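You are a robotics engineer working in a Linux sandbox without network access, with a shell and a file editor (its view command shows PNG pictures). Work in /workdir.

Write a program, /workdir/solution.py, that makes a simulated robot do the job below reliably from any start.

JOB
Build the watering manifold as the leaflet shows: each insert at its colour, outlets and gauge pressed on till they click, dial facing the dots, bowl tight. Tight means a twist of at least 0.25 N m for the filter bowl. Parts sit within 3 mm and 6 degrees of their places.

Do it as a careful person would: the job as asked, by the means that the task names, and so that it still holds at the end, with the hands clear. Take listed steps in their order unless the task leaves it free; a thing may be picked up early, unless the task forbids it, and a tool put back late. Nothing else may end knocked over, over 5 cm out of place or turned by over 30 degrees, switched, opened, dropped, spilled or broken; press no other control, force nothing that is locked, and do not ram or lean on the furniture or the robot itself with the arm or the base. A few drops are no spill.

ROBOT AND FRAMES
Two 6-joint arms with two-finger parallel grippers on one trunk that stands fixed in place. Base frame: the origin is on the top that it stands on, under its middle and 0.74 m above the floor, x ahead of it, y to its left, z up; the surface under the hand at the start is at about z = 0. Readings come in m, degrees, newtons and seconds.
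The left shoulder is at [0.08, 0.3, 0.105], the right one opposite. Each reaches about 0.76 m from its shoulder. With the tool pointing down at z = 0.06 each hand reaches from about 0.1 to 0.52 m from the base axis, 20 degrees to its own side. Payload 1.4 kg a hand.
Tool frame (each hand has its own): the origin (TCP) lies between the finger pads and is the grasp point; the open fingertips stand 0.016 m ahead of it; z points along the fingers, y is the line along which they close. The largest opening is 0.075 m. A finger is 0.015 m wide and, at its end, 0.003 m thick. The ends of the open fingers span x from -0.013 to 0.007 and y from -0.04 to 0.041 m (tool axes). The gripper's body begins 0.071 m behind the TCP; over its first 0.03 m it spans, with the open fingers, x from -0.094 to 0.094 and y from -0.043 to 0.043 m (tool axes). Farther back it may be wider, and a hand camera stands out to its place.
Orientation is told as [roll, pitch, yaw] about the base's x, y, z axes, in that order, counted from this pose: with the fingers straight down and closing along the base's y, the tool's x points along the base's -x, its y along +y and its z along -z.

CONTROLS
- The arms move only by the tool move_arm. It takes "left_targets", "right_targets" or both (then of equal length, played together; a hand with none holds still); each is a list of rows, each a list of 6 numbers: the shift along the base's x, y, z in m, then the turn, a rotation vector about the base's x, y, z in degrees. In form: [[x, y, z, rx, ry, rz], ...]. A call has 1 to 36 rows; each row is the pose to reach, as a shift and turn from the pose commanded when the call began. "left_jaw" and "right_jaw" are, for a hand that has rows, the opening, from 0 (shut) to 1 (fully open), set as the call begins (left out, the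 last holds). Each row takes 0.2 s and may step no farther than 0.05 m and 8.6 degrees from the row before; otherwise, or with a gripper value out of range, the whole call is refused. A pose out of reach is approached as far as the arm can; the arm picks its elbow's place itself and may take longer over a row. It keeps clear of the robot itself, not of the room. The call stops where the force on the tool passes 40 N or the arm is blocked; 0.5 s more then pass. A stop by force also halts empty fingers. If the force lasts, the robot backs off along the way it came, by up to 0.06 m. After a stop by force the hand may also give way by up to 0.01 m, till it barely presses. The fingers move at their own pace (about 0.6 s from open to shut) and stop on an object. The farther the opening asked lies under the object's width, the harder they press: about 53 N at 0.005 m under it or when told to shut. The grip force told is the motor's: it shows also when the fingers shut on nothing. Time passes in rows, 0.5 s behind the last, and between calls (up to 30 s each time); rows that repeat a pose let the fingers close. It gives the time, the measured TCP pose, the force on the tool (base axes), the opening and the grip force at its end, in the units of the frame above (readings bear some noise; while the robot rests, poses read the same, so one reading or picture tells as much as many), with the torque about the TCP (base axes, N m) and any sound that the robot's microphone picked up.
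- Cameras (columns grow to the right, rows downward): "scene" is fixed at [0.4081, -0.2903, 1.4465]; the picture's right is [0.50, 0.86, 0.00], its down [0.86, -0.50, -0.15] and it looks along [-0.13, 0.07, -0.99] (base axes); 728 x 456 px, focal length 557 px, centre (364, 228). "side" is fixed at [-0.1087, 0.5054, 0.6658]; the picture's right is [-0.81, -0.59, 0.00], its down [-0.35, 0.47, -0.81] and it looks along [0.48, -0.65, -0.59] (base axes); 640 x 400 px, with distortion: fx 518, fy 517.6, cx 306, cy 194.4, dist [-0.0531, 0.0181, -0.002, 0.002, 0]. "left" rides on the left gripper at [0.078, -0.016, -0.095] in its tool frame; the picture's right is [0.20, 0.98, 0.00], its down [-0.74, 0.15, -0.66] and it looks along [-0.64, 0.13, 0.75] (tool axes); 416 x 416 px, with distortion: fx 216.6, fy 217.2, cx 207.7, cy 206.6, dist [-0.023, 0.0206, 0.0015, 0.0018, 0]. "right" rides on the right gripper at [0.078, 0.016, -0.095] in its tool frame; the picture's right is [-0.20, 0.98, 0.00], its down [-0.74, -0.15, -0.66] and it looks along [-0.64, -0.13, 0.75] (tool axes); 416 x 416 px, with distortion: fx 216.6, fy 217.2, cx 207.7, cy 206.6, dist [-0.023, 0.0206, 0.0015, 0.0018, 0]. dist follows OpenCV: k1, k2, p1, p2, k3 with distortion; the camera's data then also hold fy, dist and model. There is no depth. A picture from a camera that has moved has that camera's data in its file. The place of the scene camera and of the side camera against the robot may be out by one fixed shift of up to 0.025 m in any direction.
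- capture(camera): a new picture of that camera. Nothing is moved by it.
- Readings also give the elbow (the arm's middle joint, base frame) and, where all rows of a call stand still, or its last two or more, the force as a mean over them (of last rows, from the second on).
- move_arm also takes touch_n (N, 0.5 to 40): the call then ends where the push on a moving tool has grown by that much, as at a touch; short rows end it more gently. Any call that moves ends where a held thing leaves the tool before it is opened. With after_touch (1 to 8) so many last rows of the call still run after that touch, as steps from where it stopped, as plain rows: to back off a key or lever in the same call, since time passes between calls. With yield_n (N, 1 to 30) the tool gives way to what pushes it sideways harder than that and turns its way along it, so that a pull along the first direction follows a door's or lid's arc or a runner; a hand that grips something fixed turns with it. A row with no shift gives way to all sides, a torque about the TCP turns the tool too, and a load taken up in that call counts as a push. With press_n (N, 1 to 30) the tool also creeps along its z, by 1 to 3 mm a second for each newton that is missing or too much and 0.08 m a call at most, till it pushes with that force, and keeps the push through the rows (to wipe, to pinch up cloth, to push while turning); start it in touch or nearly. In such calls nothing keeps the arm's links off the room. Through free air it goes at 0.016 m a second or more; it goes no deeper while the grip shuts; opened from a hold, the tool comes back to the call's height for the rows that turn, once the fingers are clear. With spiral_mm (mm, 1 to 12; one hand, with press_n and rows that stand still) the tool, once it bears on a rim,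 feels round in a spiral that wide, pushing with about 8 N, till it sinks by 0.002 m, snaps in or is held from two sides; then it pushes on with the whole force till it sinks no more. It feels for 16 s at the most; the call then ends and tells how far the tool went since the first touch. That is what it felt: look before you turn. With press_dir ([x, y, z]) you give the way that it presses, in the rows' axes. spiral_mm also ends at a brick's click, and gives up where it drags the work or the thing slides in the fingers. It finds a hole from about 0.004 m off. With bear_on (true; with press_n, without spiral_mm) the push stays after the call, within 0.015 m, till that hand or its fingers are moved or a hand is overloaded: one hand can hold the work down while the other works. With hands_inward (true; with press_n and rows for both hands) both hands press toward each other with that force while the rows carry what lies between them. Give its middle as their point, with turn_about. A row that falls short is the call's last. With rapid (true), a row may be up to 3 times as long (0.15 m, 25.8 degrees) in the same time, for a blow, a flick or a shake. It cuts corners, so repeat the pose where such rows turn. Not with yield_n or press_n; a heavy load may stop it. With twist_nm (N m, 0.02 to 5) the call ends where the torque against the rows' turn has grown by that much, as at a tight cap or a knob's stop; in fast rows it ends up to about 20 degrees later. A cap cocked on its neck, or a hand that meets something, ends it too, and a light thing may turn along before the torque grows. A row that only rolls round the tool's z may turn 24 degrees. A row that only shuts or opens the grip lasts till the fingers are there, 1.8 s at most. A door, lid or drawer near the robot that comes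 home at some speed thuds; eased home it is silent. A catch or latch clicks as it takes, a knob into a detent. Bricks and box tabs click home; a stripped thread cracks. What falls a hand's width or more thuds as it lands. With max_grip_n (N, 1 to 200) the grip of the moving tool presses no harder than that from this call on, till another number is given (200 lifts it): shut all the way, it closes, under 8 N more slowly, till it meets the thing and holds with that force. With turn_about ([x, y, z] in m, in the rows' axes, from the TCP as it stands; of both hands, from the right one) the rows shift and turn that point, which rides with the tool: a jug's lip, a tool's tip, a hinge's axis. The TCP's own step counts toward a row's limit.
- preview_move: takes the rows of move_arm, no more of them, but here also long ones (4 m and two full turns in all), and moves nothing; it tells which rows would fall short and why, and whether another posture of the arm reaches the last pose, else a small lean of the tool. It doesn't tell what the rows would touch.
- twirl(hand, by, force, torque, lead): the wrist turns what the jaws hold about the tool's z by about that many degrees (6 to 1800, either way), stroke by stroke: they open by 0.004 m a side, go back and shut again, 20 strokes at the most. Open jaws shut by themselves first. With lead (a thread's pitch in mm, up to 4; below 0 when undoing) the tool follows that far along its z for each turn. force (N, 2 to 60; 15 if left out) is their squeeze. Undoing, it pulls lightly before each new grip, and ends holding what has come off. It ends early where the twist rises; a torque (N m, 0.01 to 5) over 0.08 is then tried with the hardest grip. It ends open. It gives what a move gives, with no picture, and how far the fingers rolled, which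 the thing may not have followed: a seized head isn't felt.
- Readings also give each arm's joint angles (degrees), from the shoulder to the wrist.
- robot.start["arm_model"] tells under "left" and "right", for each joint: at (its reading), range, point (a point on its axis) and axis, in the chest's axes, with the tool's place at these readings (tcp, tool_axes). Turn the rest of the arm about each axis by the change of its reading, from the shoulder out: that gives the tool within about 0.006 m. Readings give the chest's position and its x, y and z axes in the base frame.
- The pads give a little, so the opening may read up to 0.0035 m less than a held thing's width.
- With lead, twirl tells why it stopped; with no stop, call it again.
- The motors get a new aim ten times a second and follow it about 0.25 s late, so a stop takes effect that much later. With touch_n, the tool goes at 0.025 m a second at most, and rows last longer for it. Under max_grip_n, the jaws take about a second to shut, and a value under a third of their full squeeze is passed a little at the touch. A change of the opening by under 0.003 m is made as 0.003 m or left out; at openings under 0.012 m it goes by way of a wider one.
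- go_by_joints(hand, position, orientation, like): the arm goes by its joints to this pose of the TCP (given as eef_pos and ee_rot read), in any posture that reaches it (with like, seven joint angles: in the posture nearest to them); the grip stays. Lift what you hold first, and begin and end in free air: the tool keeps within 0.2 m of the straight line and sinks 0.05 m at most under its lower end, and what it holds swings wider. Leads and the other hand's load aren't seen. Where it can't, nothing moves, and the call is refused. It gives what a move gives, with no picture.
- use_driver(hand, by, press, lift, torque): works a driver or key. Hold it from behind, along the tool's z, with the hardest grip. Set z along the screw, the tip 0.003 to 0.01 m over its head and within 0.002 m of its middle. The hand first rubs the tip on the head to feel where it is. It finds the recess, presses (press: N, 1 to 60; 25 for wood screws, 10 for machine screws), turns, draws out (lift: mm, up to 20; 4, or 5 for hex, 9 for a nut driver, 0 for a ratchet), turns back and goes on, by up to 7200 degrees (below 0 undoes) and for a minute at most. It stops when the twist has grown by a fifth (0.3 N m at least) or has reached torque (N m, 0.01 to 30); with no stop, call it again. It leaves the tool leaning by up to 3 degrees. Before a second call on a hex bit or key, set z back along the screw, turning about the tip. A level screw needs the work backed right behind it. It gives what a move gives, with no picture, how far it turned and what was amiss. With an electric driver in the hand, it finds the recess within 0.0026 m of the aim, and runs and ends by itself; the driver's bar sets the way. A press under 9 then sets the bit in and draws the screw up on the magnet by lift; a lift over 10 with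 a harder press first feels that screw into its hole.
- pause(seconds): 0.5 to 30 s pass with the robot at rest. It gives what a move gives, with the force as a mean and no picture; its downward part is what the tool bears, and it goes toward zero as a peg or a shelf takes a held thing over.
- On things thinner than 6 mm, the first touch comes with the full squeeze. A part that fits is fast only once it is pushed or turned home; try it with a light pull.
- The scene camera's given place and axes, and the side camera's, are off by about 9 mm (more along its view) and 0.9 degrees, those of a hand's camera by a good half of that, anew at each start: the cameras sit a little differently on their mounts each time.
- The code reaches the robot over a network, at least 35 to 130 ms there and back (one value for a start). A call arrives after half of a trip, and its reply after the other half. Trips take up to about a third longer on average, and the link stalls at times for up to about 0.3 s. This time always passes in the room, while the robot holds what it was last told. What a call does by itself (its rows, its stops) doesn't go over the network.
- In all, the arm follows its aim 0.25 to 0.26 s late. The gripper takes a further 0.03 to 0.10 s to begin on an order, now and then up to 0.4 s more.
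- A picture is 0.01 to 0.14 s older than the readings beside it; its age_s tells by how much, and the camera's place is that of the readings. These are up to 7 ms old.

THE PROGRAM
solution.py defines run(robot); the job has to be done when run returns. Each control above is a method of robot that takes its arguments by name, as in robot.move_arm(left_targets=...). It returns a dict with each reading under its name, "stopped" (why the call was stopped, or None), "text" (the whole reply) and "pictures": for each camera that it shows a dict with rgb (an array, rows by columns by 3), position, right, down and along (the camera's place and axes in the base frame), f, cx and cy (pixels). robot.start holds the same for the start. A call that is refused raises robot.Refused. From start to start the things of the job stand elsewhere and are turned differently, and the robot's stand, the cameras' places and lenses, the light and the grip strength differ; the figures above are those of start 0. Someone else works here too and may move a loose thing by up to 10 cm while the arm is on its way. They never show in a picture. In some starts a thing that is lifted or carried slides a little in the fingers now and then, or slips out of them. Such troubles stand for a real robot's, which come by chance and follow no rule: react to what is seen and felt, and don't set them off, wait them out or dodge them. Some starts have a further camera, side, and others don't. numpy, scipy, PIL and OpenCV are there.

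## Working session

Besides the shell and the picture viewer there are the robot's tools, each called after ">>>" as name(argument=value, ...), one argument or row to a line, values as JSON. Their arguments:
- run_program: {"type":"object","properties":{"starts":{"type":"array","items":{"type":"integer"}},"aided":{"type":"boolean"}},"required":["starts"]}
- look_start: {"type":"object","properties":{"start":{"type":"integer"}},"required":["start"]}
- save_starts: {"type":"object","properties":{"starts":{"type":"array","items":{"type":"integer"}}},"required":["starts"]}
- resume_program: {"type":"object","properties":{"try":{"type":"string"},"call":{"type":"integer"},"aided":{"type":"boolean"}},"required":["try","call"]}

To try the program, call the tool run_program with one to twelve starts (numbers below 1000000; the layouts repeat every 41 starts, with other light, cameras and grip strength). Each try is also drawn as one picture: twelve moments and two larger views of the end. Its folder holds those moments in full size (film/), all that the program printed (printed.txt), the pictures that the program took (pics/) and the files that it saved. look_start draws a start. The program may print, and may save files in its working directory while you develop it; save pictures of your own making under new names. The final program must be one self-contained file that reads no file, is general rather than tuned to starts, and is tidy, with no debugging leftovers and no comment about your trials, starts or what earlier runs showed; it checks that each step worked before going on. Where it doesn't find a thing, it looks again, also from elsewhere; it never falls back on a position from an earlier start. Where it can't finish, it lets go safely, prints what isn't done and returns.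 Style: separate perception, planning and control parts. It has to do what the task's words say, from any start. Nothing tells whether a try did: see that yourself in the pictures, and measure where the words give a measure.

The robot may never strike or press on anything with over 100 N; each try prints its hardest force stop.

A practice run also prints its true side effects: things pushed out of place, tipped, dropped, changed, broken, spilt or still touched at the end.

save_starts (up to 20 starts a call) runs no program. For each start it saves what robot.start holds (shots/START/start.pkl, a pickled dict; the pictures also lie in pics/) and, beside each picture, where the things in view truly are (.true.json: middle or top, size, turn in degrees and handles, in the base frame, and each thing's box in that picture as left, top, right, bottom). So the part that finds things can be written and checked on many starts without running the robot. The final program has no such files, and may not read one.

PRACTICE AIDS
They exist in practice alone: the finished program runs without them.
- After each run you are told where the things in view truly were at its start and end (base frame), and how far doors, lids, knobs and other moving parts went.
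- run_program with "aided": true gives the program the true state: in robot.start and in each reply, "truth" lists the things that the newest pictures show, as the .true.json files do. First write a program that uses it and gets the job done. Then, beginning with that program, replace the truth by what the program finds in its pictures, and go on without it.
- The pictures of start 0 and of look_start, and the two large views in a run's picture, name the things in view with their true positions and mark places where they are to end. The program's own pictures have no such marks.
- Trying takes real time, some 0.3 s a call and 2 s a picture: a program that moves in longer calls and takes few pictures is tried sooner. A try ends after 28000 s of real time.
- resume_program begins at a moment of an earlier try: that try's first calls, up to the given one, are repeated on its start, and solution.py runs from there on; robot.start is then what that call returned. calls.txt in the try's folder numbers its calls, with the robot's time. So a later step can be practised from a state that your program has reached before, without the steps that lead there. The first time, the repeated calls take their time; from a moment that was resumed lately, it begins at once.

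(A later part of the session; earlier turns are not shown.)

```bash
cd /workdir; sed -n 430,840p src/c_perception.py
```

```text
    """The board's pose from an overview, in which it may stand anywhere on the bench."""
    about = BOARD.middle * (1, 1, 0)
    poses = [flat(330, -200, yaw) @ shift(*-about) for yaw in range(0, 360, 6)]
    pose = match(view, BOARD, poses, 360, 7)[0][1]
    pose = match(view, BOARD, [nudged(pose, (0, 0, 0, 0, 0, yaw), place(pose, about)) for yaw in range(-4, 5)], 12, 2.5)
    return fit_pose([view], board_edges, pose[0][1], spread((30, 30, 20), (0.7, 0.7, 10)), about, (3, 2, 1.5, 1.5))


def sight_board(view, board, pivot, doubt):
    """The board as a hand camera shows it, if it is within doubt mm of its expected pose; else None."""
    local = place(inverse(board), pivot)
    prior = spread(doubt, doubt / 6 + 0.5)
    starts = [board]
    if doubt > 8:
        poses = [nudged(board, (0, 0, z, 0, 0, yaw), pivot) for z in (-10, 0, 10) for yaw in range(-10, 11, 2)]
        starts += [pose for _, pose in match(view, BOARD, poses, doubt, 3)[:4]]
    reaches = (9, 7, 5, 4, 3, 2, 2) if doubt > 8 else (5, 3, 2, 2)
    fit = max((fit_pose([view], board_edges, start, prior, local, reaches) for start in starts),
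              key=lambda candidate: candidate.support)
    return fit if fit.support > (60 if doubt > 8 else 25) and fit.share > 0.55 else None


class Calibration:
    """How an arm truly stands for given readings, learnt from sightings of the board.

    The unknowns are the joints' offsets, their sag under the arm's weight, the place of the
    arm's foot, and the camera's place on its mount.
    """
    GUESS = np.r_[np.zeros(6), 0.2, 1.0, 0.4, np.zeros(9)]
    DOUBT = np.r_[3, 3, 3, 4, 4, 4, 0.2, 0.4, 0.3, 10, 10, 1.5, 3.5, 3.5, 6, 0.35, 0.35, 0.35]

    def __init__(self, side, mount):
        self.side, self.base_mount = side, mount
        self.values, self.doubt = self.GUESS.copy(), self.DOUBT.copy()
        self.sightings = []

    def set_mount(self, mount):
        self.base_mount = mount
        self.values[12:], self.doubt[12:] = 0, (0.8, 0.8, 0.8, 0.3, 0.3, 0.3)

    @property
    def mount(self):
        return nudged(self.base_mount, self.values[12:])

    def error(self, joints):
        upper, hand, bend = joints[..., 1] * RAD, joints[..., 1:4].sum(-1) * RAD, joints[..., 4] * RAD
        load = np.stack([np.sin(upper), np.sin(hand) * np.cos(bend), np.sin(bend) * np.cos(hand)], -1)
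        return self.values[:6] + load * self.values[6:9] @ np.eye(6)[[1, 3, 4]]

    def tool(self, read):
        return shift(*self.values[9:12]) @ forward(self.side, read + self.error(read))

    def readings_for(self, tool):
        """The joint readings at which the tool has this pose."""
        joints = solve_joints(self.side, shift(*-self.values[9:12]) @ tool)
        return joints - self.error(joints - self.error(joints))

    def add(self, read, view, fit, pivot):
        noise = np.linalg.inv(fit.information + spread(30, 10)) + np.linalg.inv(spread(0.45, 0.25))
        weight = np.linalg.cholesky(np.linalg.inv(noise)).T
        self.sightings.append((read, inverse(view.pose) @ fit.pose, pivot, weight))

    def solve(self, board, leading):
        """Fits the unknowns. The leading arm's swing defines the world, so it places the board too."""
        doubt = np.r_[self.doubt, (60, 60, 10) if leading else (1e-3,) * 3]
        if leading:
            doubt[[0, 9, 10]] = 1e-3

        def moved(scaled):
            step = scaled * doubt
            self.values = self.GUESS + step[:-3]
            return board @ flat(*step[-3:])

        def misfit(scaled):
            now, mount = moved(scaled), self.mount
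            errors = [weight @ gap(now, self.tool(read) @ mount @ seen, pivot)
                      for read, seen, pivot, weight in self.sightings]
            return np.concatenate([scaled] + [error / (1 + error @ error / 30) ** 0.25 for error in errors])

        return moved(least_squares(misfit, np.r_[self.values - self.GUESS, 0, 0, 0] / doubt, xtol=1e-4, ftol=1e-4).x)


def hide_arm(view, side, joints, margin):
    """Hides the grey pixels on an arm's foot, links and hand; margin is in mm."""
    links = link_poses(side, joints)
    foot = ARM_BASE[side] * (1, 1, 0)
    bends = [foot, links[1][:3, 3], links[2][:3, 3], place(links[2], (-60, 0, 60)), links[3][:3, 3], links[4][:3, 3]]
    ball = np.vstack([place(turn(axis, 90), circle(48 + margin, count=8)) for axis in range(3)])
    blocks = [np.vstack([a + ball, b + ball]) for a, b in zip(bends, bends[1:])]
    for pose, low, high in ((shift(*foot), (-38, -102, 0), (38, 102, 20)), (links[-1], (-95, -60, -166), (8, 60, -45)),
                            (links[-1], (-20, -45, -45), (8, 45, 16)), (links[-1], (0, -36, -135), (103, 36, -80))):
        blocks.append(place(pose, corners(np.subtract(low, margin), np.add(high, margin))))
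    hide_grey(view, blocks)


def hide_grey(view, blocks):
    covered = np.zeros(view.open.shape, np.uint8)
    for points in blocks:
        if view.in_front(points).all():
            fill_hull(covered, view.project(points), 1)
    grey = np.max([view.evidence(material) for material in ("dark", "white", "steel", "glass")], axis=0) > -0.5
    view.open[(covered > 0) & (cv2.dilate(grey.astype(np.uint8), np.ones((3, 3), np.uint8)) > 0)] = 0


def hide_robot(view, postures, margin):
    for side, joints in postures.items():
        hide_arm(view, side, joints, margin)
    ring = circle(55 + margin, count=12)
    hide_grey(view, [np.vstack([low + ring, high + ring]) for low, high in zip(MAST, MAST[1:])])


def hide_surroundings(view, board):
    """Hides what lies beyond the work area."""
    rows, columns = np.nonzero(view.open)
    ground = place(inverse(board), view.on_plane(np.c_[columns, rows], 20))[:, :2]
    view.open[rows, columns] = ((ground > WORK_AREA[0]) & (ground < WORK_AREA[1])).all(1)


# ----- Finding the things on the bench. -----

def find_large(view, kind, board):
    """The leaflet behind the board, or the tool case or the hose beside it; None if it isn't seen."""
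    shape = SHAPES[kind]
    ahead, reach, yaws, least = {"leaflet": (220, 280, range(-30, 31, 10), 30000), "hose": (0, 620, [0], 8000),
                                 "case": (0, 720, range(0, 180, 10), 20000)}[kind]
    _, pose = match(view, shape, [board @ flat(0, ahead, yaw) for yaw in yaws], reach, 10)[0]
    score, pose = match(view, shape, [pose @ turn(2, yaw) for yaw in range(-6, 7, 2)], 30, 4)[0]
    if score < least:
        return None
    return Thing(kind, fit_shape([view], shape, pose, spread((10, 10, 0.1), (0.01, 0.01, 3))).pose)


def explain(view, thing, margin):
    """Hides the pixels on and around a known thing that have its colours."""
    if not view.in_front(thing.middle)[0]:
        return
    pad = circle(1.5 + margin * view.focal[0] / length(thing.middle - view.eye), count=8)[:, :2]
    for piece in visible_pieces(thing.shape, thing.pose, view.eye):
        if piece.material in MATERIALS:
            covered = np.zeros(view.open.shape, np.uint8)
            fill_hull(covered, (view.project(place(thing.pose, piece.points))[:, None] + pad).reshape(-1, 2), 1)
            alike = np.max([view.evidence(name) for name in LOOKALIKES.get(piece.material, [piece.material])], axis=0)
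            view.open[(covered > 0) & (cv2.dilate((alike > -0.3).astype(np.uint8), np.ones((2, 2))) > 0)] = 0
    if thing.kind == "leaflet":
        view.hide(thing.middle + 0.97 * (thing.points - thing.middle), 0)


LOOKALIKES = {"glass": ("glass", "white", "steel"), "steel": ("steel", "white", "glass", "dark"),
              "white": ("white", "steel"), "brass": ("brass", "yellow", "orange"), "paint": ("paint", "green"),
              "dark": ("dark", "steel"), "orange": ("orange", "red", "brass"), "red": ("red", "orange")}

# For each kind: the materials that give it away, the size of their patch, and the agreement that it needs.
TELLTALES = {
    "strip": (("wood",), 70, 1.0), "holder": (("wood",), 45, 1.0), "rest": (("wood",), 36, 1.0),
    "bowl": (("blue",), 50, 1.5), "ring": (("red",), 70, 1.2), "screen": (("orange",), 24, 0.8),
    "gauge": (("steel", "white"), 36, 0.6), "outlet": (("glass", "dark"), 28, 0.5),
    **{colour: ((colour,), 14, 1.0) for colour in COLOURS},
}


def blobs(view, kind, area, count):
    """The likeliest points, just over the bench, for a thing of this kind."""
    materials, size, _ = TELLTALES[kind]
    (x0, y0), (x1, y1) = area
    grid = np.dstack(np.meshgrid(np.arange(x0, x1, size / 6), np.arange(y0, y1, size / 6), 18))
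    evidence = np.max([view.evidence(material) for material in materials], axis=0)
    strength = sample(np.maximum(evidence, -0.5) * view.open, view.project(grid), 0)
    strength = strength * ((grid - view.eye) @ view.pose[:3, 2] > 40)
    strength = cv2.GaussianBlur(strength, (0, 0), 1.8) - cv2.GaussianBlur(np.maximum(strength, 0), (0, 0), 6)
    peaks = (strength >= cv2.dilate(strength, np.ones((9, 9), np.uint8))) & (strength > 0.15)
    return grid[peaks][np.argsort(-strength[peaks])[:count]]


@functools.lru_cache(maxsize=None)
def stances(kind):
    """The ways in which a thing rests on a level top, each with how likely it is."""
    if kind not in PARTS or kind == "ring":
        return [(turn(2, yaw), 1) for yaw in range(0, {"strip": 180, "holder": 90}.get(kind, 1), 6)]
    yaws, tall = range(0, 360, 20), 2 * SHAPES[kind].middle[2]
    ways = [(turn(2, yaw), 1) for yaw in (yaws if kind == "gauge" else [0])]
    ways += [(lying(kind, 0, 0, yaw, 0, flip), 0.8 if kind in COLOURS else 1)
             for yaw in yaws for flip in range(1 + (kind == "gauge"))]
    if kind in (*COLOURS, "bowl"):
        ways.append((shift(z=tall) @ turn(0, 180), 0.5))
    if kind in COLOURS:
        ways += [(shift(z=3) @ turn(2, yaw) @ turn(1, 40), 0.6) for yaw in range(0, 360, 30)]
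    return ways


def tops_under(point, things, margin):
    """The heights of the flat wooden tops that lie under a point, and of the bench if it shows there."""
    tops, bare = [], True
    for thing in things:
        if thing.kind in ("board", "strip", "holder"):
            solid = thing.solids[0]
            outside = (np.abs(place(inverse(solid.pose), point)) - solid.half)[:2].max()
            tops += [2 * solid.half[2]] * int(outside < margin)
            bare &= outside > -margin
    return tops + [0.0] * int(bare)


def sockets(kind, things):
    """The points at which a part's foot stands in the thing that is made for it."""
    points = []
    for thing in things:
        if thing.kind == "strip" and kind in COLOURS:
            points += [place(thing.pose, (x, 0, STRIP_FLOOR)) for x in STRIP_HOLES]
        if thing.kind == "holder" and kind == "gauge":
            points.append(place(thing.pose, (0, 0, HOLDER_FLOOR)))
    return points


def rests_on_wood(view, point):
    """Whether the ring's wooden rest shows in the middle of a ring near the point."""
    return sample(view.evidence("wood"), view.project(point + np.vstack([circle(4), circle(9)]))).mean() > 0


@dataclass
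class Sighting:
    thing: Thing
    score: float


def sight_thing(view, kind, point, things):
    """The best reading of a thing of this kind that shows near the point."""
    size = length(np.ptp(SHAPES[kind].points, axis=0))
    pixel = length(view.eye - point) / view.focal[0]
    cell, reach = max(size / 36, 0.7 * pixel), 6 + size / (3 if kind == "strip" else 4)
    levels = [(z, False) for z in tops_under(point, things, 30)] if kind in PARTS else [(0.0, False)]
    if kind == "ring" and rests_on_wood(view, point):
        levels = [(RING_REST, False)]
    holes = [hole for hole in sockets(kind, things) if length((hole - point)[:2]) < 45]
    levels += [(hole[2], True) for hole in holes[:1]]
    best = Sighting(None, 0.0)
    for z, sunk in levels:
        shape = Thing(kind, np.eye(4), sunk).shape
        ways = [(shift(z=z) @ pose, likely) for pose, likely in stances(kind) if not sunk or lean(pose) < 1]
        middles = [place(pose, shape.middle) for pose, _ in ways]
        poses = [shift(*view.on_plane(view.project([point]), middle[2])[0] - middle) @ pose
                 for middle, (pose, _) in zip(middles, ways)]
        for (score, pose), (_, likely) in zip(match(view, shape, poses, reach, cell, False), ways):
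            thing = Thing(kind, pose, sunk)
            if sunk:
                fits = min(length(hole - pose[:3, 3]) for hole in holes) < 3 + 1.5 * pixel
            else:
                fits = kind not in PARTS or z in (RING_REST, *tops_under(thing.middle, things, pixel))
            score *= (likely * (1.1 if sunk or z == RING_REST else 0.85 if z else 1)) ** min(pixel / 2, 1)
            if fits and score > best.score:
                best = Sighting(thing, score)
    if best.thing is not None and len(stances(kind)) > 1:
        thing = best.thing
        turned = [nudged(thing.pose, (0, 0, 0, 0, 0, yaw), thing.middle) for yaw in (0, -3, 3, -6, 6, -9, 9)]
        thing.pose = match(view, thing.shape, turned, 2 * cell, cell)[0][1]
    return best


def is_there(view, thing):
    quality, share = agreement(view, thing.shape, thing.pose)
    return share > 0.5 and quality > TELLTALES[thing.kind][2]


def find_things(view, wanted, known, area, close):
    """Finds up to so many things of each wanted kind, the plainest first, and hides them in the view.

    In a close picture a thing counts only if its edges fit, too.
    """
    found, missing = [], dict(wanted)
    for _ in range(2):
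        sightings = [sight_thing(view, kind, point, known)
                     for kind, count in missing.items() if count > 0 for point in blobs(view, kind, area, count + 2)]
        for thing in (seen.thing for seen in sorted(sightings, key=lambda seen: -seen.score) if seen.thing):
            if missing[thing.kind] > 0 and is_there(view, thing) and stands_out(view, thing.shape, thing.pose):
                thing.grain = length(thing.middle - view.eye) / view.focal[0]
                if close and not (thing.grain < SHARP and refine(view, thing)):
                    continue
                missing[thing.kind] -= 1
                found.append(thing)
                explain(view, thing, 1.5)
    return found


SHARP = 1.6     # mm to a pixel


def ribs_uppermost(view, pose):
    """A bowl's pose, turned end for end if its ribs show at the end that was taken for its smooth mouth."""
    angles = (heading(place(inverse(pose), view.eye)) + np.linspace(-55, 55, 45)) * RAD
    ribbing = []
    for heights in (np.arange(9.0, 17), np.arange(61.0, 69)):
        points = np.dstack(np.broadcast_arrays(25 * np.cos(angles), 25 * np.sin(angles), heights[:, None]))
        pixels = view.project(place(pose, points))
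        shown = sample(view.open, pixels, 0).min(0) > 0.99
        bends = np.abs(np.diff(np.log(sample(view.rgb, pixels).mean((0, 2)) + 10), 2))
        ribbing.append(np.r_[bends[shown[2:] & shown[:-2]], 0].mean())
    trace("   ribs", ribbing[0], ribbing[1])  #DBG
    return pose if ribbing[1] > ribbing[0] else pose @ shift(z=77) @ turn(0, 180)


def refine(view, thing):
    """Fits a thing to the edges of a close picture. False if they don't bear it out."""
    prior = spread((6, 6, 1.5), (0.5, 0.5, 8))
    fit = fit_shape([view], thing.shape, thing.pose, prior, reaches=(4, 3, 2, 2))
    if thing.kind == "bowl":
        fit = fit_shape([view], thing.shape, ribs_uppermost(view, fit.pose), prior)
    trace("   refine", thing.kind, thing.middle, "lean", lean(thing.pose).round(), thing.sunk, fit.support, fit.share)  #DBG
    thing.pose = fit.pose
    return fit.share > 0.45 and fit.support > 12


def refit(view, shape, pose, prior, starts):
    """The best of the fits that begin at the pose or, if that one is poor, at these steps from it."""
    fit = fit_shape([view], shape, pose, prior, reaches=(5, 3, 2, 2))
    if fit.share < 0.7:
        others = [fit_shape([view], shape, nudged(pose, step, place(pose, shape.middle)), prior, reaches=(5, 3, 2, 2))
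                  for step in starts]
        other = max(others, key=lambda candidate: candidate.support)
        fit = other if other.support > 1.2 * fit.support else fit
    return fit


def sight_load(view, kind, tool, hold):
    """Where a part is between the fingers, in which it may have slid or tipped."""
    steps = itertools.product((-5, 0, 5), (-4, 0, 4, 8), (-14, 0, 14))
    starts = [np.r_[tool[:3, :3] @ (x, 0, z), tool[:3, 1] * tip] for x, z, tip in steps]
    return refit(view, SHAPES[kind], tool @ hold, spread((1.5, 0.4, 1.5), (1, 4, 1), tool), starts)


class World:
    """What is known to be on the bench. A part that is in a hand is not in it."""

    def __init__(self, board):
        self.things = [Thing("board", board)]
        self.overview = None

    @property
    def board(self):
        return self.things[0].pose

    def loose(self, kind):
        return [thing for thing in self.things if thing.kind == kind and not thing.mounted]

    def solids(self, without=None):
        return [solid for thing in self.things if thing is not without for solid in thing.solids]

    def forget(self, thing):
        self.things = [other for other in self.things if other is not thing]

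    def move(self, pose):
        for thing in self.things:
            thing.pose = pose @ thing.pose

    def survey(self, view):
        """Takes in a picture of the whole bench."""
        explain(view, self.things[0], 1)
        for kind in LARGE:
            thing = find_large(view, kind, self.board)
            if thing is not None:
                self.things = [other for other in self.things if other.kind != kind] + [thing]
                explain(view, thing, 8)
        self.observe(view, place(self.board, (50, 50, 0)), 620, close=False)
        for kind in TELLTALES:
            for surplus in self.loose(kind)[:-max(self.missing(kind), 1)]:
                self.forget(surplus)
        self.overview = view

    def missing(self, kind):
        """How many things of a kind are loose, here or in a hand."""
        return PARTS.get(kind, 1) - sum(thing.mounted and thing.kind == kind for thing in self.things)

    def observe(self, view, centre, reach, close=True):
        """Takes in what a picture shows within reach of the centre."""
        area, margin = (centre[:2] - reach, centre[:2] + reach), 5 if close else 2
        hide_surroundings(view, self.board)
        for thing in self.things:
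            if thing.mounted or thing.kind not in TELLTALES:
                explain(view, thing, margin)
        self.things = [thing for thing in self.things if not self.has_gone(view, thing)]
        for thing in self.things:
            if close and view.sees(thing.points).mean() < 0.5 and length(thing.middle - centre) > 30:
                explain(view, thing, margin)
        for kinds in (("strip", "holder"), (*PARTS, "rest")):
            for thing in find_things(view, {kind: self.missing(kind) for kind in kinds}, self.things, area, close):
                self.merge(thing)
            for thing in self.things:
                if thing.kind in kinds:
                    explain(view, thing, margin)

    def has_gone(self, view, thing):
        """Whether the picture plainly shows that a loose thing is not where it was."""
        if thing.mounted or thing.kind not in TELLTALES or not view.sees(thing.middle)[0]:
            return False
        pixel = length(thing.middle - view.eye) / view.focal[0]
        sight = np.linspace(thing.middle, view.eye, 60)[1:]
        if pixel > 1.5 * thing.grain + 1 or Room(self.solids(thing)).gaps(sight).min() < 5:
            return False
        _, pose = match(view, thing.shape, [thing.pose], 4 + 4 * max(pixel, thing.grain), max(pixel, 1))[0]
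        return agreement(view, thing.shape, thing.pose)[1] > 0.7 and not is_there(view, Thing(thing.kind, pose, thing.sunk))

    def merge(self, thing):
        """Adds a sighting, unless a sharper one of the same thing is known."""
        apart = {old: length((old.middle - thing.middle)[:2]) for old in self.loose(thing.kind)}
        if not any(old.grain < 0.6 * thing.grain and way < 5 * thing.grain for old, way in apart.items()):
            self.things = [old for old in self.things if apart.get(old, np.inf) > 22] + [thing]
```

```bash
cd /workdir; cat src/d_planning.py
```

```text
# ======================================================================================
# Planning
# ======================================================================================

# ----- The room that the robot takes. -----

def lattice(low, high, spacing):
    """Points on the faces of a box."""
    lines = [np.linspace(a, b, int(np.ceil((b - a) / spacing)) + 1) for a, b in zip(low, high)]
    points = np.array(list(itertools.product(*lines)))
    return points[(np.isclose(points, low) | np.isclose(points, high)).any(1)]


@functools.lru_cache(maxsize=None)
def hand_points(side, narrowest, widest):
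    """Points of the hand in the tool frame, for a range of openings, and a margin for each."""
    points = []
    for z in (16, 13, 9, 4, -2, -9, -17, -26, -38, -51, -64):
        back = max(-7 - (FINGER_TIP - z) * 88 / 67, -95)
        outer = widest / 2 + np.interp(-z, -FINGER_Z, FINGER_THICK)
        for x in np.linspace(back, 7, int((7 - back) / (4.5 + (FINGER_TIP - z) / 8)) + 2):
            points += [(x, sign * y, z) for sign in (-1, 1) for y in {narrowest / 2, widest / 2, outer}]
    aside = 16 if side == "right" else -16
    camera = [(x, aside + y, z) for x, z in ((86, -86), (101, -108), (90, -125), (62, -102), (35, -115))
              for y in (-18, 0, 18)]
    points = np.vstack([points, lattice((-92, -45, -130), (4, 45, -71), 20), camera])
    return points, 1 + 6 * np.minimum((FINGER_TIP - points[:, 2]) / 90, 1)


def limb_points(links):
    """Centres of balls of LIMB_RADIUS that hold the forearm and the wrist."""
    elbow, crank = links[2][:3, 3], place(links[2], (-60, 0, 60))
    return np.vstack([elbow, np.linspace(crank, links[3][:3, 3], 4), links[4][:3, 3], place(links[5], (0, 0, 30))])


LIMB_RADIUS = 42.0


def to_segment(points, start, end):
    line = end - start
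    return length(points - start - np.outer(np.clip((points - start) @ line / (line @ line), 0, 1), line))


def fixed_solids(board):
    """The walls, the arms' feet and the mast between them."""
    solids = [Solid(shift(*point), np.array([radius, radius, 45.0]), True)
              for point, radius in zip(MAST, (55, 40, 40, 40, 40, 40, 40, 90, 90))]
    solids += [Solid(board @ shift(*(WORK_AREA[1] + 130) * side), np.array([*(2000 - 1900 * side), 2000.0]))
               for side in np.eye(2)]
    for x, y, _ in ARM_BASE.values():
        solids += [Solid(shift(x, y, 10), np.array([42.0, 105, 12])),
                   Solid(shift(x, y, 70), np.array([58.0, 58, 70]), True)]
    return solids


def arm_solids(side, joints):
    links = link_poses(side, joints)
    balls = np.vstack([np.linspace(links[1][:3, 3], links[2][:3, 3], 4), limb_points(links)])
    return [Solid(shift(*ball), np.full(3, LIMB_RADIUS + 12), True) for ball in balls] + [
        Solid(links[-1] @ shift(-44, 0, -57), np.array([62.0, 70, 83])),
        Solid(links[-1] @ shift(60, 0, -105), np.array([55.0, 45, 35]))]


def clearances(arm, room, joints, hand):
    """Height of the hand over the bench, and the gaps of hand and arm to the room and to itself."""
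    links = link_poses(arm.side, joints + arm.calibration.error(joints))
    local, margins = hand
    foot = arm.calibration.values[9:12]
    points, limbs = place(links[-1], local), limb_points(links)
    own = min(to_segment(points, links[1][:3, 3], links[2][:3, 3]).min(), to_segment(points, *limbs[[1, 4]]).min())
    gaps = np.r_[room.gaps(points + foot, margins), room.gaps(limbs + foot, LIMB_RADIUS), own - LIMB_RADIUS]
    return min((points[:, 2] - margins).min(), limbs[:, 2].min() - LIMB_RADIUS) + foot[2], gaps


# ----- Routes through free air. -----

def raised(arm, joints, hand, height):
    """Joints that hold the hand's lowest point at the height, straight up if the arm can."""
    tool = arm.calibration.tool(joints)
    if place(tool, hand[0])[:, 2].min() >= height:
        return joints
    outward = unit((tool[:3, 3] - ARM_BASE[arm.side]) * (1, 1, 0))
    for tilt, back in sorted(itertools.product(range(0, 61, 5), range(0, 151, 25)), key=lambda way: way[0] + way[1] / 2):
        pose = nudged(tool, np.r_[-back * outward, tilt * np.cross(outward, UP)])
        option = arm.joints_for(shift(z=height - place(pose, hand[0])[:, 2].min()) @ pose)
        if joint_margin(option) > 1:
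            return option
    return joints


def is_free(arm, room, path, hand, wanted):
    """Whether the path keeps the wanted gap, or near its ends the gap that it has there."""
    steps = [path[0]]
    for start, end in zip(path, path[1:]):
        count = int(np.abs((end - start) * (1, 1, 1, 0.6, 0.5, 0.3)).max() / 2.5) + 1
        steps += list(np.linspace(start, end, count + 1)[1:])
    run = np.r_[0, np.cumsum(np.abs(np.diff(steps, axis=0)).max(1))]

    def least(joints):
        height, gaps = clearances(arm, room, joints, hand)
        return min(height, gaps.min())

    needed = np.minimum(wanted, np.minimum(least(steps[0]) + run / 2, least(steps[-1]) + (run[-1] - run) / 2) - 3)
    order = np.random.default_rng(0).permutation(len(steps))
    return all(least(steps[k]) >= needed[k] for k in order)


def plan_route(arm, room, goal, hand, cruise=95.0):
    """Joint waypoints from where the arm is to the goal: up, across and down. None if there is none."""
    start, random = arm.joints, np.random.default_rng(0)
    for wanted in (18, 8):
        for height in cruise + np.array([0, 35, 70, 120, 180]):
            first, last = raised(arm, start, hand, height), raised(arm, goal, hand, height)
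            path = [start, first, raised(arm, (first + last) / 2, hand, height), last, goal]
            if is_free(arm, room, path, hand, wanted):
                return path[1:]
        for scatter in np.linspace(5, 40, 120):
            first, last = (raised(arm, end, hand, random.uniform(0, cruise + 60)) for end in (start, goal))
            middle = np.clip((first + last) / 2 + random.normal(size=6) * scatter, JOINT_LOW + 3, JOINT_HIGH - 3)
            path = [start, first, raised(arm, middle, hand, cruise), last, goal]
            if is_free(arm, room, path, hand, wanted):
                return path[1:]
    return None


# ----- Places to look from and to wait at. -----

def stretch(joints):
    """A cost for an elbow that is nearly straight, where the arm sways and is hard to steer."""
    return np.maximum(48 - joints[..., 2], 0) / 8


def aimed(arm, point, tools, distances):
    """Joints that put the point into the open part of the picture, and the lines of sight."""
    mount = arm.calibration.mount
    sights = tools[:, :3, :3] @ mount[:3, :3] @ unit(np.array([0.03, -0.36, 1]))
    tools[:, :3, 3] = point - sights * distances[:, None] - tools[:, :3, :3] @ mount[:3, 3]
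    return arm.joints_for(tools), sights


def viewpoints(arm, room, point, hand, distances=(170, 210, 260, 330), slant=0.0, avoid=None):
    """Joint angles that show the point at about the slant from above, the handiest first."""
    radial = heading(point - ARM_BASE[arm.side])
    options = np.array(list(itertools.product(distances, range(-105, 106, 15), range(-65, 36, 10), (-25, 0, 25))))
    tools = np.array([hand_pose(point, radial + yaw, pitch) @ turn(0, roll) for _, yaw, pitch, roll in options])
    joints, sights = aimed(arm, point, tools, options[:, 0])
    cost = (options[:, 0] / 50 + np.abs(np.arccos(-sights[:, 2]) / RAD - slant) / 12
            + length((joints - arm.joints) / 120) + np.abs(options[:, 3]) / 50 + stretch(joints))
    if avoid is not None:
        cost += 6 * np.exp(-length(sights - unit(point - avoid)) ** 2 / 0.25)
    reachable = np.flatnonzero(joint_margin(joints) > 3)
    for k in reachable[np.argsort(cost[reachable])]:
        height, gaps = clearances(arm, room, joints[k], hand)
        ray = point - np.outer(np.arange(55, options[k, 0], 8), sights[k])
        if height > 45 and gaps.min() > 20 and room.gaps(ray).min() > 6:
            yield joints[k]


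def calibration_views(arm, room, board, hand, count=9):
    """Postures that show the board and differ much from one another, in the order of a short tour."""
    random = np.random.default_rng(1)
    points = place(board, random.uniform((-220, -10, 30), (80, -10, 30), (2500, 3)))
    tools = np.array([hand_pose(point, heading(point - ARM_BASE[arm.side]) + random.uniform(-100, 100),
                                random.uniform(-55, 35)) @ turn(0, random.uniform(-30, 30)) for point in points])
    joints, sights = aimed(arm, points, tools, random.uniform(170, 300, len(points)))
    options = []
    for posture in joints[(joint_margin(joints) > 5) & (stretch(joints) < 1) & (sights[:, 2] < -0.5)]:
        height, gaps = clearances(arm, room, posture, hand)
        if height > 85 and gaps.min() > 20:
            options.append(posture)
    if not options:
        return []
    options, weights = np.array(options), np.array([1.5, 1, 1, 1, 1.5, 0.6])
    plainest = np.argmin(np.abs(options[:, 4:]).sum(1) + np.abs(options[:, 1:4].sum(1) - 165))
    chosen = [options[plainest]]
    while len(chosen) < count:
        chosen.append(options[np.min([length((options - other) * weights) for other in chosen], axis=0).argmax()])
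    tour = [chosen.pop(0)]
    while chosen:
        tour.append(chosen.pop(np.argmin(length(np.array(chosen) - tour[-1]))))
    return tour


def folded(swing):
    return np.array([swing, -35.0, 105, 80, 0, 0])


# ----- Where the parts go. -----

@dataclass(eq=False)
class Seat:
    """A part's place on the board, told by the height of its foot."""
    kind: str
    name: str
    x: float
    clear: float            # just over its place
    entered: float          # as deep as it goes without force, or as the hand takes it
    home: float
    tilt: float = 90.0      # the most that the hand may be tilted on it

    def pose(self, board, height=None):
        return board @ shift(self.x, 0, self.home if height is None else height)

    def holds(self, board, pose):
        """Whether a part at this pose stands in the seat, though perhaps not all the way down."""
        miss = gap(self.pose(board), pose)
        return (length(miss[:2]) < 3 and miss[2] < self.clear - self.home - 1.5 and lean(pose) < 8
                and (self.kind != "gauge" or abs(miss[5]) < 4))


def leaflet_steps():
    ports = list(zip(COLOURS, PORT_X))
    return [*(Seat(colour, f"{colour} insert", x, PORT_TOP, 52, 43) for colour, x in ports),
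            *(Seat("outlet", f"outlet at the {colour} dot", x, 71, 43, 42) for colour, x in ports),
            Seat("ring", "seal ring", HEAD_X, NECK_TOP, 58, 42),
            Seat("screen", "filter screen", HEAD_X, NECK_TOP, 43, 42),
            Seat("bowl", "filter bowl", HEAD_X, 115, 55, 48, tilt=6),
            Seat("gauge", "gauge", GAUGE_X, GAUGE_PORT_TOP, 47, 44)]


@dataclass(eq=False)
class Station:
    """A way for a part to rest. Any of the poses will do; the hand comes and goes from rise mm above."""
    poses: np.ndarray
    rise: float = 25.0
    cost: float = 0.0
    seat: Seat = None


def spins(kind, pose):
    """The poses that look the same as this one."""
    return np.array([pose @ turn(2, angle) for angle in ([0] if kind == "gauge" else range(0, 360, 15))])


def free_spots(world, room, count=7):
    """Points of the bench with bare room around them, spread over where the arms reach well."""
    grid = np.dstack(np.meshgrid(np.arange(90.0, 560, 20), np.arange(-640.0, 400, 20), 0)).reshape(-1, 3)
    reach = np.min([length((grid - base)[:, :2]) for base in ARM_BASE.values()], axis=0)
    local = place(inverse(world.board), grid)[:, :2]
    inside = ((local > WORK_AREA[0] + 80) & (local < WORK_AREA[1] - 80)).all(1)
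    grid = grid[inside & (reach > 170) & (reach < 450)]
    free = np.array([room.gaps(point[None] + 10 * UP, enough=110).min() for point in grid])
    view = world.overview
    cluttered = cv2.blur((~view.bare() * view.open).astype(np.float32), (25, 25))
    keep = (free > 62) & (sample(cluttered, view.project(grid)) < 0.05)
    grid, merit, spots = grid[keep], free[keep] - 0.05 * length(grid[keep] - world.board[:3, 3]), []
    while len(grid) and len(spots) < count:
        spots.append(grid[merit.argmax()])
        far = length(grid - spots[-1]) > 105
        grid, merit = grid[far], merit[far]
    return spots


def resting_stations(kind, world, spots, lying_too):
    """Where a part can be put down in order to take it again in another way."""
    stations = []
    for x, y, _ in spots:
        if kind != "gauge":
            stations.append(Station(spins(kind, flat(x, y, 0)), cost=1.5))
        if lying_too and kind not in ("ring", "screen"):
            stations += [Station(spins(kind, lying(kind, x, y, yaw, 0, flip)), cost=2.0)
                         for yaw in range(0, 360, 30) for flip in range(1 + (kind == "gauge"))]
    if kind == "gauge":
        stations += [Station(spins(kind, world.board @ flat(GAUGE_X, 0, yaw, 47)), cost=2.0)
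                     for yaw in range(20, 360, 20)]
    return stations


# ----- Grasps, and chains of them that bring a part to its place. -----

@dataclass(eq=False)
class Grasp:
    """hold is the part's pose in the tool frame."""
    hold: np.ndarray
    width: float
    opening: float
    cost: float = 0.0

    @property
    def tilt(self):
        """Of the hand against the part's axis; positive if that raises the camera."""
        return np.arctan2(self.hold[0, 2], -self.hold[2, 2]) / RAD


TIP, PAD, DEEP, DEEPEST = (1, 12.5), (-1, 10), (-5, 0), (-9, -14)
TILTS = (0, -12, -24, -34, -42, -50, -58, 12, 24, 34, 40, 46, 54, -70, -90, -110, 70, 90, 110)
# For each part: the width that is gripped, where on the part that is, and which spot of the pads goes there.
# The ring is soft, so it is taken by its wall.
GRIPS = {
    **dict.fromkeys(COLOURS, [(17, shift(z=z), pad) for z, pad in ((20, PAD), (21, TIP), (24, TIP))]),
    "outlet": [(30, shift(z=z), pad) for z, pad in ((26, PAD), (30, PAD), (22, DEEP))],
    "ring": [(8.5, shift(0, y, 3), (0, FINGER_TIP)) for y in (-23.7, 23.7)],
    "screen": [(24, shift(z=z), PAD) for z in (56, 42)],
    "bowl": [(49, shift(z=z), pad) for z, pad in ((52, PAD), (50, DEEP), (45, DEEPEST))],
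    "gauge": [(20, flat(0, 0, spin, 45), PAD) for spin in (0, 180)]
             + [(44, flat(0, 0, spin, 45), pad) for spin in (90, -90) for pad in (PAD, TIP)],
}


@functools.lru_cache(maxsize=None)
def grasps_for(kind):
    grasps = []
    for rank, (width, spot, (x, z)) in enumerate(GRIPS[kind]):
        for tilt, (slack, extra) in itertools.product((0,) if kind == "ring" else TILTS, ((13, 0), (7, 0.8))):
            tool = spot @ DOWN @ turn(1, tilt) @ shift(-x, 0, -z)
            grasps.append(Grasp(inverse(tool), width, width + slack, extra + 0.1 * rank))
    return grasps


def between_fingers(hold, meant):
    """Where closing fingers put a part that lay a little off the hold that was meant."""
    middle = place(inverse(meant), (0, 0, 10))
    return nudged(meant, gap(meant, hold, middle) * (1, 0, 1, 0, 1, 0), (0, 0, 10))


@dataclass
class Transfer:
    """One pick and one put, each as the pose of the tool, and the cost of the chain that it begins."""
    arm: object
    grasp: Grasp
    pick: np.ndarray
    put: np.ndarray
    station: Station
    cost: float


def posture_costs(arm, station, grasps):
    """For each grasp and pose of a station: the tool's pose, the joints and how awkward they are."""
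    tools = station.poses[None] @ np.array([inverse(grasp.hold) for grasp in grasps])[:, None]
    joints = arm.joints_for(tools)
    margin = np.minimum(joint_margin(joints), joint_margin(arm.joints_for(shift(z=station.rise) @ tools)))
    cost = 1.5 * np.exp(-margin / 4) + np.abs(joints[..., 5]) / 400 + 3 * np.abs(tools[..., 2, 1]) + stretch(joints)
    if station.seat is not None:
        tilts = np.array([[grasp.tilt] for grasp in grasps])
        cost = cost + np.abs(tilts) / 60 + np.maximum(-tilts - 20, 0) / 25
        cost = np.where(np.abs(tilts) > station.seat.tilt, np.inf, cost)
    possible = (margin > 1.5) & (tools[..., 2, 2] < -0.4) & (np.abs(tools[..., 2, 1]) < 0.5)
    return tools, joints, np.where(possible, cost, np.inf)


def plan_transfer(kind, stations, arms, rooms, give=0.0, held=None):
    """The first transfer of the best chain from the first station to the last, or None.

    The chain is chosen by the cost of its postures; its clearances are then checked, and it
    is chosen anew until all its links have been checked. The hand may overlap things by give.
    If the part is held already, held is the arm and the grasp that the chain begins with.
    """
    grasps = grasps_for(kind) + ([held[1]] if held else [])
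    holds = list(itertools.product(range(len(arms)), range(len(grasps))))
    postures = [[posture_costs(arm, station, grasps) for arm in arms] for station in stations]
    costs = np.array([np.concatenate([cost.min(1) for _, _, cost in row]) for row in postures])
    hold_costs = np.array([2 + arms[a].reluctance + grasps[g].cost for a, g in holds])
    rest_costs = np.array([station.cost for station in stations])
    checked = {}
    if held:
        first = holds.index((arms.index(held[0]), len(grasps) - 1))
        costs[0] = np.inf
        costs[0, first], checked[0, first] = 0, None

    def check(node, hold):
        a, g = holds[hold]
        tools, joints, cost = (table[g] for table in postures[node][a])
        hand = hand_points(arms[a].side, grasps[g].width, grasps[g].opening)
        costs[node, hold], checked[node, hold] = np.inf, None
        for k in np.argsort(cost):
            if cost[k] >= costs[node, hold] - 0.1:
                break
            height, gaps = clearances(arms[a], rooms[a], joints[k], hand)
            total = cost[k] + np.exp(-gaps / 4).sum()
            if height > -0.3 - give / 3 and gaps.min() > -give and total < costs[node, hold]:
                costs[node, hold], checked[node, hold] = total, tools[k]

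    while True:
        to_go = np.r_[np.full(len(stations) - 1, np.inf), 0]
        for _ in range(4):
            putting = costs + (to_go + rest_costs)[:, None]
            putting[0] = np.inf
            picking = costs + hold_costs + putting.min(0)
            to_go[:-1] = picking.min(1)[:-1]
        if np.isinf(to_go[0]):
            return None
        node, links = 0, []
        while node != len(stations) - 1 and len(links) < 10:
            hold = picking[node].argmin()
            links += [(node, hold), (putting[:, hold].argmin(), hold)]
            node = links[-1][0]
        unchecked = [link for link in links if link not in checked]
        if not unchecked:
            a, g = holds[links[0][1]]
            transfer = Transfer(arms[a], grasps[g], checked[links[0]], checked[links[1]], stations[links[1][0]], to_go[0])
            transfer.chain = [(arms[holds[h][0]].side[0], round(grasps[holds[h][1]].tilt), round(lean(stations[n].poses[0]))) for n, h in links[1::2]]  #DBG
            return transfer
        for link in set(unchecked):
            check(*link)


def room_for(arm, arms, world, without=None):
    """What an arm has to keep clear of, with the other arm where it waits."""
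    others = [solid for other in arms if other is not arm for solid in arm_solids(other.side, other.waiting)]
    return Room(fixed_solids(world.board) + others + world.solids(without))


def plan_part(part, seat, arms, world, held=None):
    """The next transfer on a part's way to its seat: straight there if that is handy, else by way of the bench."""
    rooms = [room_for(arm, arms, world, part) for arm in arms]
    first = Station(spins(part.kind, part.pose))
    depth = seat.entered if part.kind == "ring" else seat.home
    last = Station(spins(part.kind, seat.pose(world.board, depth)), seat.clear - depth + 8, seat=seat)
    best = plan_transfer(part.kind, [first, last], arms, rooms, held=held)
    if best is not None and best.cost < 8:
        return best
    spots = free_spots(world, rooms[0])
    for lying_too, give, enough in ((False, 0, 12), (True, 0, np.inf), (True, 2, np.inf)):
        stations = [first, *resting_stations(part.kind, world, spots, lying_too), last]
        best = plan_transfer(part.kind, stations, arms, rooms, give, held)
        if best is not None and best.cost < enough:
            break
    return best
```

```bash
cd /workdir; cat src/e_control.py
```

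```text
# ======================================================================================
# Control
# ======================================================================================

PLAY = np.array([0.4, 0.5, 0.5, 0.25, 0.3, 0.3])    # how far each joint trails its command
STIFFNESS = np.array([80.0, 80, 80, 10, 10, 10])    # of each joint, N m per radian
BACKLASH = 0.16                                     # of the swing joint, unseen by its reading
ROW_SHIFT, ROW_TURN, CALL_ROWS = 42.0, 7.5, 36


def told_tool(reply, side):
    pose = shift(*np.array(reply[f"{side}_eef_pos"]) * 1000)
    pose[:3, :3] = Rotation.from_euler("xyz", reply[f"{side}_ee_rot"], degrees=True).as_matrix()
    return pose @ DOWN


class Setback(Exception):
    """A step went wrong, but may be tried again."""


class Arm:
    """One arm with its hand and camera. Poses are true ones, by way of the calibration."""

    def __init__(self, robot, side):
        self.robot, self.side = robot, side
        self.read, self.slack = None, 0.0
        self.note(robot.start)
        self.aim = self.read
        picture = robot.start["pictures"][side]
        self.calibration = Calibration(side, inverse(told_tool(robot.start, side)) @ told_camera(picture))
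        mount = find_camera_mount([picture], self.calibration.mount, self.opening)
        if mount is not None:
            self.calibration.set_mount(mount)
        self.waiting = self.joints
        self.clicks = 0
        self.reluctance = 0.0       # added to the cost of each transfer that this arm makes

    def note(self, reply):
        read = solve_joints(self.side, told_tool(reply, self.side))
        if np.isnan(read).any():
            swing, shoulder, _, elbow, wrist, bend, roll = reply[f"{self.side}_joint angles"]
            sign = 1 if self.side == "right" else -1
            read = np.array([sign * swing, shoulder, elbow, wrist, sign * (bend - 90), sign * roll])
        if self.read is not None:
            self.slack = np.clip(self.slack - (read[0] - self.read[0]), -BACKLASH, BACKLASH)
        self.read, self.reply = read, reply
        self.opening = reply[f"{self.side}_opening"] * 1000
        self.force = np.array(reply[f"{self.side}_contact_force"])
        return reply

    @property
    def joints(self):
        return self.read + (self.slack, 0, 0, 0, 0, 0)

    @property
    def tool(self):
        return self.calibration.tool(self.joints)

    def joints_for(self, tool):
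        return self.calibration.readings_for(tool)

    def effects(self, point):
        """For each joint: how a degree of it shifts a point of the tool and turns the tool."""
        tool = self.tool
        return np.array([gap(tool, self.calibration.tool(self.joints + 0.1 * step), point) * 10 for step in np.eye(6)])

    def send(self, rows, jaw=None, **options):
        """Plays rows of shifts (mm) and turns, counted from the commanded pose."""
        arguments = {f"{self.side}_targets": (np.array(rows, float) * (0.001, 0.001, 0.001, 1, 1, 1)).tolist()}
        if jaw is not None:
            arguments[f"{self.side}_jaw"] = float(np.clip(jaw / FULL_OPENING, 0, 1))
        reply = self.note(self.robot.move_arm(**arguments, **options))
        self.clicks += any(sound in str(reply.get("heard")) for sound in ("snap", "click"))
        if reply["stopped"] or any("out of reach" in key for key in reply):
            self.aim = self.read
            raise Setback(f"the {self.side} arm was stopped: {reply['stopped'] or 'out of reach'}")

    def play(self, aims, **options):
        """Commands the joints through the aims."""
        aims = np.clip(aims, JOINT_LOW - 1, JOINT_HIGH + 1)
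        poses = [forward(self.side, aim) for aim in self.paced([self.aim, *aims])]
        while len(poses) > 1:
            self.send([gap(poses[0], pose) for pose in poses[1:CALL_ROWS + 1]], **options)
            poses = poses[CALL_ROWS:]
        self.aim = aims[-1]

    def follow(self, path, **options):
        """Runs the joints through the path, leading each by its play."""
        trend = np.tanh(np.diff([self.joints, *path], axis=0) / 0.15)
        self.play(path + PLAY * trend, **options)
        self.aim = self.aim + np.clip(0.3 * np.abs(trend[-1]) * (self.joints - path[-1]), -0.2, 0.2)

    def paced(self, aims):
        """The aims, with as many in between as the limits of a row ask for."""
        paced = [aims[0]]
        for start, end in zip(aims, aims[1:]):
            for count in itertools.count(1):
                steps = np.linspace(start, end, count + 1)
                poses = [forward(self.side, step) for step in steps]
                gaps = np.array([gap(a, b) for a, b in zip(poses, poses[1:])])
                if length(gaps[:, :3]).max() < ROW_SHIFT and length(gaps[:, 3:]).max() < ROW_TURN:
                    break
            paced += list(steps[1:])
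        return paced

    def line(self, goal, step=15.0, **options):
        """Moves the tool straight to the goal."""
        start = self.tool
        way = gap(start, goal)
        count = int(max(length(way[:3]) / step, length(way[3:]) / 6)) + 1
        path = [self.joints_for(nudged(start, way * k / count)) for k in range(1, count + 1)]
        if joint_margin(np.array(path)).min() < -2:
            raise Setback(f"the {self.side} arm doesn't reach that far")
        self.follow(path, **options)

    def settle(self, goal, within=0.7, point=(0, 0, 0), tries=6):
        """Corrects the pose until a point of the tool is within so many mm of its goal."""
        weights = np.array([1, 1, 0.4, 0.7, 0.7, 0.4])
        for _ in range(tries):
            tool = self.tool
            miss = gap(tool, goal, point) * weights
            if length(miss) < within:
                break
            effect = self.effects(point) * weights
            self.follow([self.joints + np.linalg.solve(effect @ effect.T + 0.2 * np.eye(6), effect @ miss)])

    def grip(self, opening, force=200):
        self.send([np.zeros(6)], opening, max_grip_n=force)

    def push(self, force, point):
        """Bears straight down on a point of the tool, leading each joint by what its share of the force bends it."""
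        torques = -force * self.effects(point)[:, 2] / 1000 / RAD
        aim = self.read + torques / STIFFNESS / RAD + PLAY * np.tanh(torques / 0.1)
        self.play(np.linspace(self.aim, aim, 4)[1:])

    def twist(self, angle, pitch, torque):
        reply = self.note(self.robot.twirl(hand=self.side, by=angle, force=25, torque=torque, lead=pitch))
        self.aim = self.read
        return reply

    def come_to_rest(self):
        for _ in range(8):
            before = self.tool
            self.note(self.robot.pause(seconds=0.5))
            if length(gap(before, self.tool)) < 0.5:
                break

    def look(self):
        self.come_to_rest()
        picture = self.robot.capture(camera=self.side)["pictures"][self.side]
        view = View(picture, self.tool @ self.calibration.mount)
        view.picture = picture  #DBG
        hide_gripper(view, self.tool, self.opening)
        return view
```

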